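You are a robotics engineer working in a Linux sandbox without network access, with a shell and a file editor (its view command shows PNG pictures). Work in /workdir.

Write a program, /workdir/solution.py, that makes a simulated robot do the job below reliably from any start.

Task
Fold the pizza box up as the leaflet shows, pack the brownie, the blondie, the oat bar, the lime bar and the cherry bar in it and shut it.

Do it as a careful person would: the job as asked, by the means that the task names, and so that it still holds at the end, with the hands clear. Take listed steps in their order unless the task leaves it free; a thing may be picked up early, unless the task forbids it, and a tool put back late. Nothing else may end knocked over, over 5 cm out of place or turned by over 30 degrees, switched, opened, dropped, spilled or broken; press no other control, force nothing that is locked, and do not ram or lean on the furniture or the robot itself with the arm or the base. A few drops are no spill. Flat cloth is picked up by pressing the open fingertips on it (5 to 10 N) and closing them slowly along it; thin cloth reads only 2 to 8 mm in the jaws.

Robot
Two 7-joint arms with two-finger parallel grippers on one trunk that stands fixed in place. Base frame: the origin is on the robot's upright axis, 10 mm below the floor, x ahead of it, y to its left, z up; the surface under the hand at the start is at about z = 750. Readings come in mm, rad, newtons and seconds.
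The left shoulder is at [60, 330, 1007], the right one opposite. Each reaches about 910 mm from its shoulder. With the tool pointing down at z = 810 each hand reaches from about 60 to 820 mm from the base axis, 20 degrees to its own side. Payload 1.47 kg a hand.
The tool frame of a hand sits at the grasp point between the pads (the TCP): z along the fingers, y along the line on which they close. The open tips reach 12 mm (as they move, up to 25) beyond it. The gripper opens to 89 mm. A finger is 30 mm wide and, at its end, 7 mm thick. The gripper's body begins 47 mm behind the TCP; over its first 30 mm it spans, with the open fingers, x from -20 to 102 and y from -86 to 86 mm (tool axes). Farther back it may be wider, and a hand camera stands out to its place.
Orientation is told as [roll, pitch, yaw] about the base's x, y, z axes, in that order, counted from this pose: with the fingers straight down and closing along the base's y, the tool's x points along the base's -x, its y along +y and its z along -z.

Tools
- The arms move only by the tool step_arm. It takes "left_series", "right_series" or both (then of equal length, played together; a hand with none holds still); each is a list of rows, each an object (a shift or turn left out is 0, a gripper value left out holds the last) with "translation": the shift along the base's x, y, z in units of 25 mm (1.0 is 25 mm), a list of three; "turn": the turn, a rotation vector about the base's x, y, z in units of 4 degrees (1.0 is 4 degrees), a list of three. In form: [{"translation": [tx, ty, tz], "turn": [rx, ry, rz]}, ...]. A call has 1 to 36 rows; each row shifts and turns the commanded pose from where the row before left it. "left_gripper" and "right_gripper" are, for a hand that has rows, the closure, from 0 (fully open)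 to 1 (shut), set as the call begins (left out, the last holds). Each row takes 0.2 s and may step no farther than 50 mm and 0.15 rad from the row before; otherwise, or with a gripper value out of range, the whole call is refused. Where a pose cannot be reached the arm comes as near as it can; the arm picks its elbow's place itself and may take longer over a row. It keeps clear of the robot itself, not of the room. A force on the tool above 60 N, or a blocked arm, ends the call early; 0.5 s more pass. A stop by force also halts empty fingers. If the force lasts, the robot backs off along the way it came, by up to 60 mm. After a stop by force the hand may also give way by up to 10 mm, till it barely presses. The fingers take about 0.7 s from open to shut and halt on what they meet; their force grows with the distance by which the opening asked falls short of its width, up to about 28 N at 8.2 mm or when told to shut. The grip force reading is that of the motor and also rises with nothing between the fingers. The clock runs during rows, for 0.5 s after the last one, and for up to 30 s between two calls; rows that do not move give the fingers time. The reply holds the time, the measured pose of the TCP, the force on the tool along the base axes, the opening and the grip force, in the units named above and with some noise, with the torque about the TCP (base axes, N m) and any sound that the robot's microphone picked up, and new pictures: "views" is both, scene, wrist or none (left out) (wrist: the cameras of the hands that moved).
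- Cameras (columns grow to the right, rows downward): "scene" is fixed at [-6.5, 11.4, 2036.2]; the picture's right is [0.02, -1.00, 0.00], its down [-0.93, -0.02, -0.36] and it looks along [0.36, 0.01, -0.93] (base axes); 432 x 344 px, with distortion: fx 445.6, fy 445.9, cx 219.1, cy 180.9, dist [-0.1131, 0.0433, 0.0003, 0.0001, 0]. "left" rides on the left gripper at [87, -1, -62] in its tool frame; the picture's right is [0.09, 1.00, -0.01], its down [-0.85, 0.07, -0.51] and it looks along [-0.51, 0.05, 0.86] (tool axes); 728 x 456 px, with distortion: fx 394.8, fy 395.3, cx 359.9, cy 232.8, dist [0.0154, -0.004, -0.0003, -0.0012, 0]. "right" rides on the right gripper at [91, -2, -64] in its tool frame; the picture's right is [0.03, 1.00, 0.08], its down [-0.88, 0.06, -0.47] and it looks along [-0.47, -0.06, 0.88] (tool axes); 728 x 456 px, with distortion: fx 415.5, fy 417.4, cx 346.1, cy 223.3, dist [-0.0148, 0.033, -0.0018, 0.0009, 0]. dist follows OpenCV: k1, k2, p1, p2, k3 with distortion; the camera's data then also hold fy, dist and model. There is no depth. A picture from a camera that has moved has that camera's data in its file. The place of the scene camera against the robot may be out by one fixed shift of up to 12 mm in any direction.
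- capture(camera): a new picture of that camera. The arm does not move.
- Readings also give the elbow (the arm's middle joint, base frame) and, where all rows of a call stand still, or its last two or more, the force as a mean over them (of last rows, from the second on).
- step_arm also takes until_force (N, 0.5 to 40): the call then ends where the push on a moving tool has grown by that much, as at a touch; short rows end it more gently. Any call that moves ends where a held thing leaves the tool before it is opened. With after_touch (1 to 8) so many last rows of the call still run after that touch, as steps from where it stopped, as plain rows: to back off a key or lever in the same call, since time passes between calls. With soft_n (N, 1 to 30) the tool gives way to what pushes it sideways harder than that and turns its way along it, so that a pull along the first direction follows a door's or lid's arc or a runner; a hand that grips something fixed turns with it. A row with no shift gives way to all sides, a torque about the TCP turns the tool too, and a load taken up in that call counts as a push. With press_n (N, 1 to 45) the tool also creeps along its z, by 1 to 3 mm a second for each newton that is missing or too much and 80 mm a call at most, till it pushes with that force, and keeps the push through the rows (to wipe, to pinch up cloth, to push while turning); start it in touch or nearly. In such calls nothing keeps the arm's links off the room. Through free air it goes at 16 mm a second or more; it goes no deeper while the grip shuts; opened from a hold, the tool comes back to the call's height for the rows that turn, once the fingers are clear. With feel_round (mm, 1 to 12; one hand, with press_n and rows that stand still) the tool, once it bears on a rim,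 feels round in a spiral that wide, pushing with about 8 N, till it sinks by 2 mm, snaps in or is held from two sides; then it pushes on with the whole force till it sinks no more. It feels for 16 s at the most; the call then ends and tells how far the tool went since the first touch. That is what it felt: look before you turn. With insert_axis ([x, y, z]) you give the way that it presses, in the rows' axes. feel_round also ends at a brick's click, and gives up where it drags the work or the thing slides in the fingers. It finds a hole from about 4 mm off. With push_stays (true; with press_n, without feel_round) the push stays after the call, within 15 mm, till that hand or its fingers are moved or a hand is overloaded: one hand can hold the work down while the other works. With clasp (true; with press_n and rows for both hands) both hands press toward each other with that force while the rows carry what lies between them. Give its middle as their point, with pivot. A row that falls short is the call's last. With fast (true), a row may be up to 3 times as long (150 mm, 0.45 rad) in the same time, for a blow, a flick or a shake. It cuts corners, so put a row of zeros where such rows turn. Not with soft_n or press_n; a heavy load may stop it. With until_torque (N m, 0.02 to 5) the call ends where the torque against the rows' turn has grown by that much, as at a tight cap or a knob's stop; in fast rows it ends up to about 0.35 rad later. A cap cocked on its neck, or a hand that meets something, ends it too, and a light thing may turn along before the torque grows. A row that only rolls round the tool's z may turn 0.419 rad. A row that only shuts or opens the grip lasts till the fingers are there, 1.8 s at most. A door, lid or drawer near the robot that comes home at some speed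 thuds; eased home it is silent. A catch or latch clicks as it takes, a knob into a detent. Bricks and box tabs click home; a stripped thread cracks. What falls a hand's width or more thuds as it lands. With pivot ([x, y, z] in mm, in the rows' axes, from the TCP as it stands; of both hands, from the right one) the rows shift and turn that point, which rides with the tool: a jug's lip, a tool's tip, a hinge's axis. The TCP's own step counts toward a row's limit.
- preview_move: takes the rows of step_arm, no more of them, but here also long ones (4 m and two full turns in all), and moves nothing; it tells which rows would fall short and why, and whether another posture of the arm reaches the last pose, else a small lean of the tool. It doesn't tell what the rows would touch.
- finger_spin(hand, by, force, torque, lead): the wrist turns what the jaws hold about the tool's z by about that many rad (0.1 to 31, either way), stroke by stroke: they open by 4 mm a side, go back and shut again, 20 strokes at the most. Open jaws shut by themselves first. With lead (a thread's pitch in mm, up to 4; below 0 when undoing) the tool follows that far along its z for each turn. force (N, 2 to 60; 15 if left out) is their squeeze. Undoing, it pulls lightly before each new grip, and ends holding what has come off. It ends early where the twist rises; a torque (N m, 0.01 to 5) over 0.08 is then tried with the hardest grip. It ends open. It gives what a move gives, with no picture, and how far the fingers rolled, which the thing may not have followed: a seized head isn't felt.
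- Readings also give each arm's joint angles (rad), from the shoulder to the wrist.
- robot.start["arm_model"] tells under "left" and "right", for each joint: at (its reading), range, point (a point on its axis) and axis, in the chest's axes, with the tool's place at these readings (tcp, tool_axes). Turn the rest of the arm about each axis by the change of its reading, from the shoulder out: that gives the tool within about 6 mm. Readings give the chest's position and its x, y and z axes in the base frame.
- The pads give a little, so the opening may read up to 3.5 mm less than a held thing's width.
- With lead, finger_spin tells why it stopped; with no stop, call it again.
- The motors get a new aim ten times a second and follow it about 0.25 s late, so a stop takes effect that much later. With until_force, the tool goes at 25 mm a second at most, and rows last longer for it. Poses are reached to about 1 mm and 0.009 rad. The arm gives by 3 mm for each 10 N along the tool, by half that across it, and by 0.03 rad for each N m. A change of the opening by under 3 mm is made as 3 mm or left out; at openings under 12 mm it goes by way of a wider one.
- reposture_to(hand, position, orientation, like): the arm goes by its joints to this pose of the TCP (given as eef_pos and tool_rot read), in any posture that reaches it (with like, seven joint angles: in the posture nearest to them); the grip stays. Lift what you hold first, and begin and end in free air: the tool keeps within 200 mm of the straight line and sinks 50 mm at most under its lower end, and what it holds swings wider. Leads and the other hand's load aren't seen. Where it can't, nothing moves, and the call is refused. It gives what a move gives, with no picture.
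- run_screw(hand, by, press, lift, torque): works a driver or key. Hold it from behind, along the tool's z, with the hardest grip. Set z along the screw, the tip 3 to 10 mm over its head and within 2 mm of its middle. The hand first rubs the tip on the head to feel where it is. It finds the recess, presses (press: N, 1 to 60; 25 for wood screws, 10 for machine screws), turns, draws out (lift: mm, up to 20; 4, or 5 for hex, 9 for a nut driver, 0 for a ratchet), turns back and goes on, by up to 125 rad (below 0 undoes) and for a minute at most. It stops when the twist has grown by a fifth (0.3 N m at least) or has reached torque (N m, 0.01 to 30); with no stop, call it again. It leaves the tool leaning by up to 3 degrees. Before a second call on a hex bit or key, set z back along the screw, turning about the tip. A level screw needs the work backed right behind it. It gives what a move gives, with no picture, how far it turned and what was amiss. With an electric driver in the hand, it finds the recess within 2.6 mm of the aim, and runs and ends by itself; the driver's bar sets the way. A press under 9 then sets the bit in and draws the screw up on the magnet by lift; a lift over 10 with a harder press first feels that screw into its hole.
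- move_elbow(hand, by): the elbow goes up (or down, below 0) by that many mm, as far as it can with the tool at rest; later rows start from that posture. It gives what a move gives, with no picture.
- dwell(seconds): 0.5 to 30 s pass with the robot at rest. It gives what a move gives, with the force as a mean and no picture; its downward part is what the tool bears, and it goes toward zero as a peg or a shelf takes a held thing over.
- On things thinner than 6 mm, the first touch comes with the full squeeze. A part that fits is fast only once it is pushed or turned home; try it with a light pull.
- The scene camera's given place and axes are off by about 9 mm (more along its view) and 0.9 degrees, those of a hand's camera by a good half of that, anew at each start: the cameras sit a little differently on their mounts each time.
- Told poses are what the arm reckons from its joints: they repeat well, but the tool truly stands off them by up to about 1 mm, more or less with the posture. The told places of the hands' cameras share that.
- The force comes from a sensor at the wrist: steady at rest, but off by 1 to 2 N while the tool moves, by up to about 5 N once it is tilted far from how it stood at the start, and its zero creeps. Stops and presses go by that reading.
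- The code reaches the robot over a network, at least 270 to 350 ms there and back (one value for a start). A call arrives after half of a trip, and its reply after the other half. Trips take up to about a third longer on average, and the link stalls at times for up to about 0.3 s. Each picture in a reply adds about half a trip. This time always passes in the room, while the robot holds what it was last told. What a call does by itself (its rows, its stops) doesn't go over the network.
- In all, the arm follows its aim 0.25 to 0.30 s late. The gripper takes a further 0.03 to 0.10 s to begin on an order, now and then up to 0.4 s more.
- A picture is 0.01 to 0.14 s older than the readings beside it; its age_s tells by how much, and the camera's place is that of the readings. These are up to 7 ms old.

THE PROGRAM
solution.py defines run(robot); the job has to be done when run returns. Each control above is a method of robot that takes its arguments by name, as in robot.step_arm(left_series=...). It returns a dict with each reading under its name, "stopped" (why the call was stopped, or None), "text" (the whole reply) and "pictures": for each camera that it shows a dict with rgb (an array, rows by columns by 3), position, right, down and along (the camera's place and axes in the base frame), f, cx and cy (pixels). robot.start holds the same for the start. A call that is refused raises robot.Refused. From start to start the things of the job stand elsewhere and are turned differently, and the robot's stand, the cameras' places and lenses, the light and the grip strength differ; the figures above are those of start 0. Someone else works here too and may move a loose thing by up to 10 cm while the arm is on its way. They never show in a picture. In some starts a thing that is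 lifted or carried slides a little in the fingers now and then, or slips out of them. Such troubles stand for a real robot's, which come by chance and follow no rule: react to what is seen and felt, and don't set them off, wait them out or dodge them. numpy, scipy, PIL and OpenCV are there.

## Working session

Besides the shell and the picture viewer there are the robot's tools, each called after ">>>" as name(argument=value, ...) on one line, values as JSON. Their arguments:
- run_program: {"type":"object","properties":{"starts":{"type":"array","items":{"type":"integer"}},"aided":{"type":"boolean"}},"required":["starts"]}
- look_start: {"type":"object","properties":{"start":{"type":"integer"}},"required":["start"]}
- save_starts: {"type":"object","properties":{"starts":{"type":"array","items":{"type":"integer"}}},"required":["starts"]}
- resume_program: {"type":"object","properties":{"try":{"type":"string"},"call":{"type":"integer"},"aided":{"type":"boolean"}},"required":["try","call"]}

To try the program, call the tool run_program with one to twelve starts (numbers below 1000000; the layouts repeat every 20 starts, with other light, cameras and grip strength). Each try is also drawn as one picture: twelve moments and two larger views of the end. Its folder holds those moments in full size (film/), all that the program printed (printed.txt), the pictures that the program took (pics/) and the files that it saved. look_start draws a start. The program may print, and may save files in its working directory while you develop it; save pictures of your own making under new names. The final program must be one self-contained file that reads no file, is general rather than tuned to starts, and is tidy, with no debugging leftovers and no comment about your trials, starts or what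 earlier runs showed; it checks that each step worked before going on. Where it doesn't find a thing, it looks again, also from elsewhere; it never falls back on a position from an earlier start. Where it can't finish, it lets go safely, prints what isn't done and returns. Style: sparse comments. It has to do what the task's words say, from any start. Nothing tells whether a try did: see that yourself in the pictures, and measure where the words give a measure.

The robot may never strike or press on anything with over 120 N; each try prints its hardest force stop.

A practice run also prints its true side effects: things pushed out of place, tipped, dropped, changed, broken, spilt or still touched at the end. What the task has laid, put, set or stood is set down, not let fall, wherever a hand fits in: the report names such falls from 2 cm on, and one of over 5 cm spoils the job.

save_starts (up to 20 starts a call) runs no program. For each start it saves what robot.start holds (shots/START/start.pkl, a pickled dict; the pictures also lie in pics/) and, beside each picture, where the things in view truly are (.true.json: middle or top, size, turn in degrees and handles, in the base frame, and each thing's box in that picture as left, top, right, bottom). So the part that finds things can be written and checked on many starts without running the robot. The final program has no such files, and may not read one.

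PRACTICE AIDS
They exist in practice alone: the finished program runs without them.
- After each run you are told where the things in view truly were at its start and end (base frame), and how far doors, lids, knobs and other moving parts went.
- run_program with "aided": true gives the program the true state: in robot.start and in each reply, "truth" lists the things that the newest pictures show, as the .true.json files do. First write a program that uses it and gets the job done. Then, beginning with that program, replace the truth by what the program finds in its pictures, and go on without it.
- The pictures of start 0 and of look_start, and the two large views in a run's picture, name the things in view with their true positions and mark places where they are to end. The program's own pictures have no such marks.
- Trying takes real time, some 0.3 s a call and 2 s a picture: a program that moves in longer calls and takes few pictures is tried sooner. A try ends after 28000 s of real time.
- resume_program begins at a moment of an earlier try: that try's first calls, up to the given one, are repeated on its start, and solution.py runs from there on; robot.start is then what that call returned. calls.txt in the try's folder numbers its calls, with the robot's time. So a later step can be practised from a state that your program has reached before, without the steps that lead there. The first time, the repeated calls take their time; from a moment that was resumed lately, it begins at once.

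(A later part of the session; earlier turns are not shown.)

View /workdir/v/inside.png

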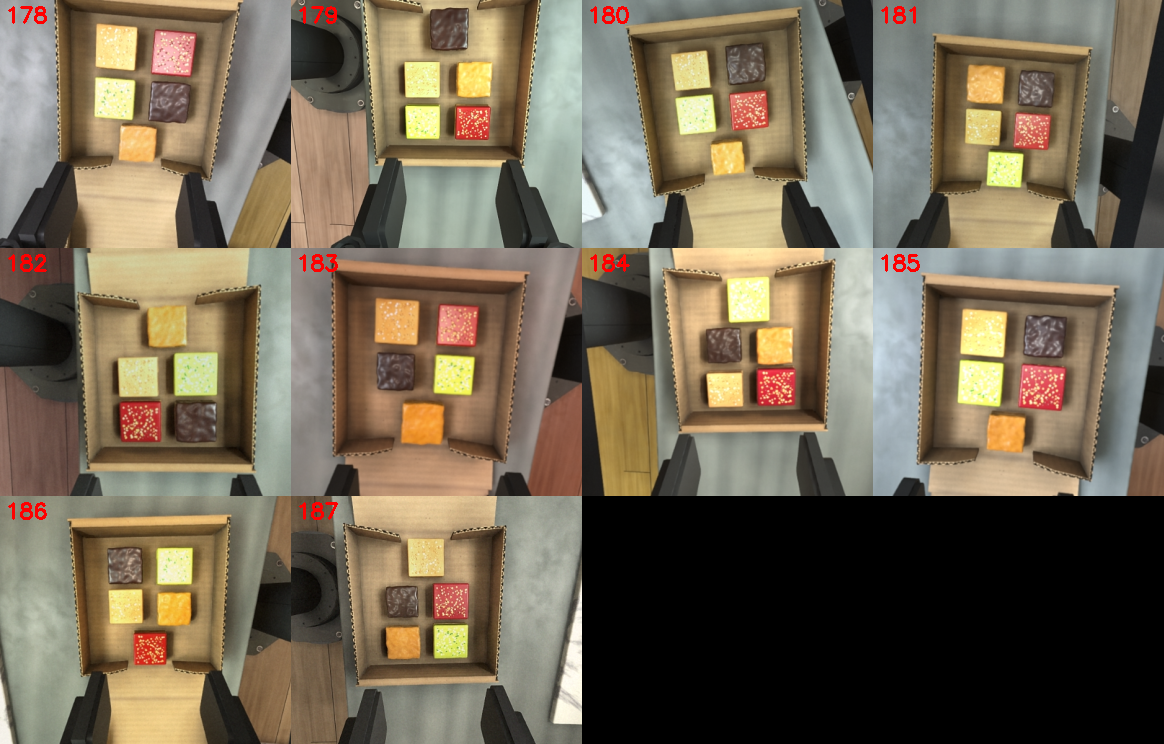

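View /workdir/v/ends169.png

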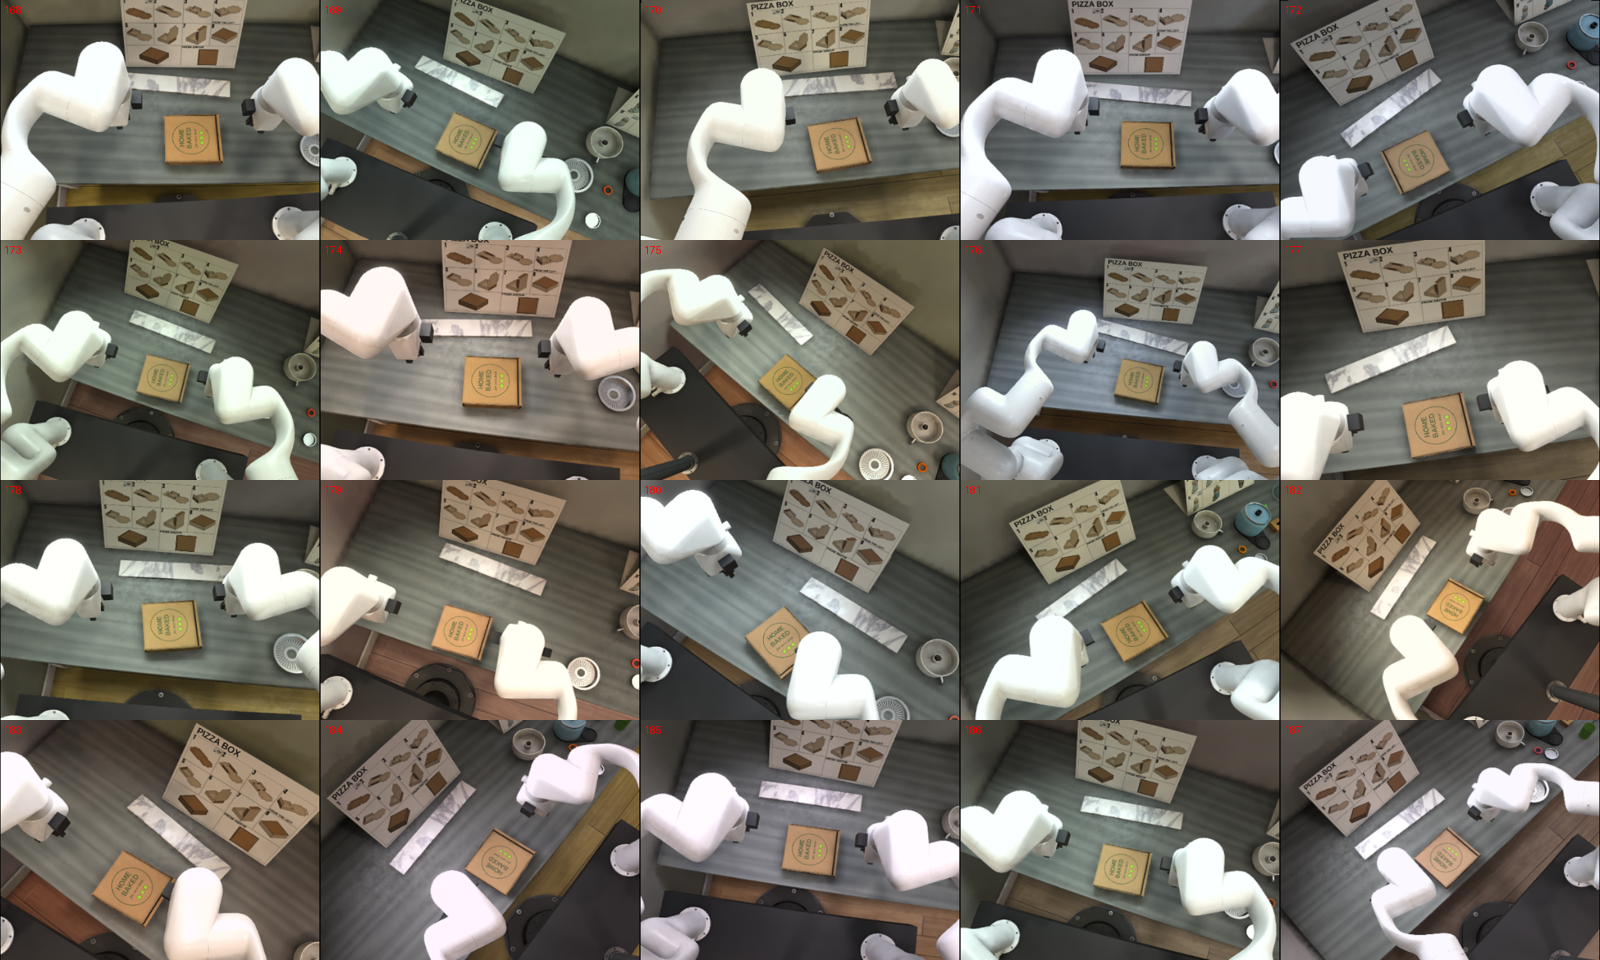

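```bash
cd /workdir && grep -n '"""' solution.py | cut -c1-170; grep -n -B22 -A3 "was not set down" solution.py
```

```text
29:    """Rotation matrix of a rotation vector in degrees."""
51:    """Table frame at a thing; with mirror -1 its y axis is flipped."""
64:        """Pose that puts a fingertip point at p; off is that point's offset, in this frame, for an upright tool."""
96:        """The joints' points and axes, the TCP and the tool's axes at these joint angles."""
107:        """How far a force on the fingertips moves the hand off its aim, as a pose difference."""
115:        """Runs equally long lists of poses, one row each. Tells whether a wanted touch ended them."""
148:        """Corrects the aim of a hand that presses down, so that it does so with this force."""
154:        """Takes the free hands' small offsets from their aims out of the moves that follow."""
158:        """Moves both hands in step through stations, each a dict of poses."""
177:        """The row in free air at which the left elbow has to be drawn in, if the path would swing it toward the wall."""
196:        """Goes to high poses and raises the elbows, which wander as the hands move."""
204:        """Goes to pose with the elbow up, and no farther left than the left shoulder."""
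230:    """name: (parent, a point of the hinge, the way from it into the panel, outline)"""
259:    """Points along a counterclockwise outline and the outward directions there."""
271:    """For each panel the rotation and shift from the flat blank to its place at these (panel, angle) folds."""
290:    """How far the box's corners lie from each other in two frames."""
296:    """How far points lie inside the four walls."""
318:    """High for all that is dark or has a strong warm colour, low for marble and steel."""
330:    """Where the image drops most along each normal, within reach pixels, and by how much."""
339:    """Balls [x, y, z, radius] that cover the arms."""
364:        """Applies the shift and turn by which the camera sits off its given place, and its arm's shift along the table."""
378:        """Pixels per mm."""
396:    """The edges of the box that stand against the background in one view."""
437:        """How much more of the outline lies on an edge than off one; edges that coincide count once."""
458:    """The mean over the views of measure(colours), taken on the table's cells at height z."""
471:    """Polygons of a frame, drawn about its origin in cells of the table."""
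480:    """The frame in which the polygons' joint outline lies best on steps of the feature."""
502:    """Fits the box's place and its free fold angles to the views; also the cameras' mounts and the table's level, if
503:    asked. Returns the frame, the folds and the outlines, with the points marked that lie on an edge."""
541:    """The folds, with that state of the named panel which the views bear out best."""
552:    """Fits the box and the named folds near frame, or farther off if it fits badly. Returns the agreement too."""
573:    """The step in brightness that most of a line shows; plain card has next to none."""
584:    """An upright cuboid: a bar, or the top of the slab."""
597:        """Points of the visible outline, as fractions of the size, and the outward normals in the picture."""
612:    """Fits the numbers from which make builds a block to the edges in the images."""
648:    """The places that look most like a bar from above: warmer or darker than the slab or the table under them."""
666:    """The bar, other than the known ones, that a view from above shows in the box: four edges round a hue unlike the card's."""
702:    """A frame on the line across the table along which the field is highest."""
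722:    """The table's cells under the box."""
737:    """The nearest frame in which the box leaves the hands room and lies in easy reach of both."""
764:    """Finds the box and what stands round it, and keeps track of its place and folds."""
778:        """Lets go and backs off the way the fingers point, the hand that holds the box down last."""
830:        """Views the blank from four sides, which also shows how the cameras sit, and feels the table's height."""
856:        """Finds how the fixed camera sits from where it sees the blank."""
868:        """Looks where the box lies now and how the named panels stand."""
877:        """Takes hands to the poses that station gives, again if the box turns out to lie elsewhere."""
902:    """y and z of a point so far along the lid and inward from it, at these angles of the back wall and the lid."""
908:    """Poses for a shut hand that works with its fingers' narrow side, on a line out from a hinge of the box."""
915:        """The tip's inner edge so far out from the hinge; push is the force inward and downward."""
928:        """Presses the panel's cut edge toward the hinge, so that friction carries it up to this angle."""
934:        """Pushes the raised panel from outside."""
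945:        """The force with which the hand pushes inward and downward."""
976:        """Brings the fingertips down beside the panels' edges."""
993:        """Shifts the box's frame by as much as the finger that holds it down has been pushed aside."""
998:        """Lifts flat panels by their edges and eases them back to where they rest, high enough for a finger to get under."""
1016:        """Squeezes two flat panels up against each other."""
1023:        """Folds a raised panel far over and lets the crease set, since it springs back nearly half way."""
1049:        """Moves the hands, in the poses that hold gives, along with the box to its goal."""
1085:        """Slides the box to where there is room to fold it, whenever it lies elsewhere."""
1100:        """A side that is creased already is stood up to back the other."""
1164:        """Creases the front wall by swinging the inner wall up."""
1186:        """Stands the front wall up with a finger below its top, and feels where it stops."""
1197:        """Draws the finger over the wall's top, whose spring keeps the wall upright; a creased top is lower and softer."""
1211:        """Takes the inner wall down to the floor and holds its foot over the slots."""
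1263:        """Lifts the lid by the end of a creased wing, so that a finger fits under it afterwards."""
1275:        """Poses that lift the lid from where the finger has met it; a tighter arc would bend the lid's own hinge."""
1280:        """Leaves both wings sloping, so that a finger gets under them."""
1295:        """Stands the back wall up, which creases it, and lays the lid open again."""
1325:        """Presses the lid down so that the flap lands on a leaning finger, which then folds it over."""
1357:        """Feels for the front wall, or pushes the box a little by it; its place is then known better than by sight."""
1372:        """One hand holds the front wall down while the other swings the lid over and ends standing on its hinge."""
1400:        """The hand on the hinge tips the lid down while the other guides the flap in, whose spring keeps the box shut."""
1458:    """Corners of the fingers, the gripper's body and its camera, in tool axes."""
1466:    """A hold on two sides of a bar, with the fingertips at a height over its foot; the hand may lean away from its camera."""
1473:        """The pose that holds the bar level with its foot at place."""
1495:        """The bar near this spot, on the slab or on the table."""
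1514:        """Looks whether the box has been moved; a small shift is put down to the poorer view."""
1522:        """Looks into the box from above for a bar that isn't counted yet."""
1565:        """Takes the bar in one closing, a little under its width; only one too soft to be carried so is taken anew."""
1578-    def pick(self, grasp):
1579-        a, hand, F = self.arms, grasp.hand, self.box
1580-        midway = F.world((*np.clip(F.local(grasp.bar.place)[:2], -150, (110, 150)), 230))
1581-        a.both({**WATCH, hand: grasp.pose(midway, grasp.yaw)}, openings={hand: grasp.opening})
1582-        a.move(hand, grasp.above(150), grasp.above(60))
1583-        if inside_tray(F, grasp.bar.place) < 0:
1584-            bar = self.bar_at(self.look(tray=F), grasp.bar.place)
1585-            if bar.quality < 0.5 or np.linalg.norm((bar.place - grasp.bar.place)[:2]) > 12:
1586-                raise Failure('the bar is no longer where it was seen')
1587-            grasp.yaw += wrap(bar.frame.yaw - grasp.yaw, 90)
1588-            grasp.bar = bar
1589-        a.move(hand, grasp.above(28))
1590-        a.settle(hand)
1591-        a.move(hand, grasp.above(0), until_force=4)
1592-        self.squeeze(grasp)
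1593-
1594-    def set_down(self, grasp, place, yaw):
1595-        a, hand = self.arms, grasp.hand
1596-        a.move(hand, grasp.pose(place + (0, 0, 62), yaw), grasp.pose(place + (0, 0, 33), yaw), step=12)
1597-        a.settle(hand)
1598-        a.move(hand, grasp.pose(place, yaw), touch=True, until_force=6)
1599-        if a.measured(hand)[2] - grasp.pose(place, yaw)[2] > 8 or not self.holds(hand):
1600:            raise Failure('the bar was not set down')
1601-        a.grip(hand, a.opening(hand) + 8)
1602-        a.move(hand, grasp.pose(place + (0, 0, 37), yaw), step=10)
1603-        a.move(hand, grasp.pose(place + (0, 0, 127), yaw))
```

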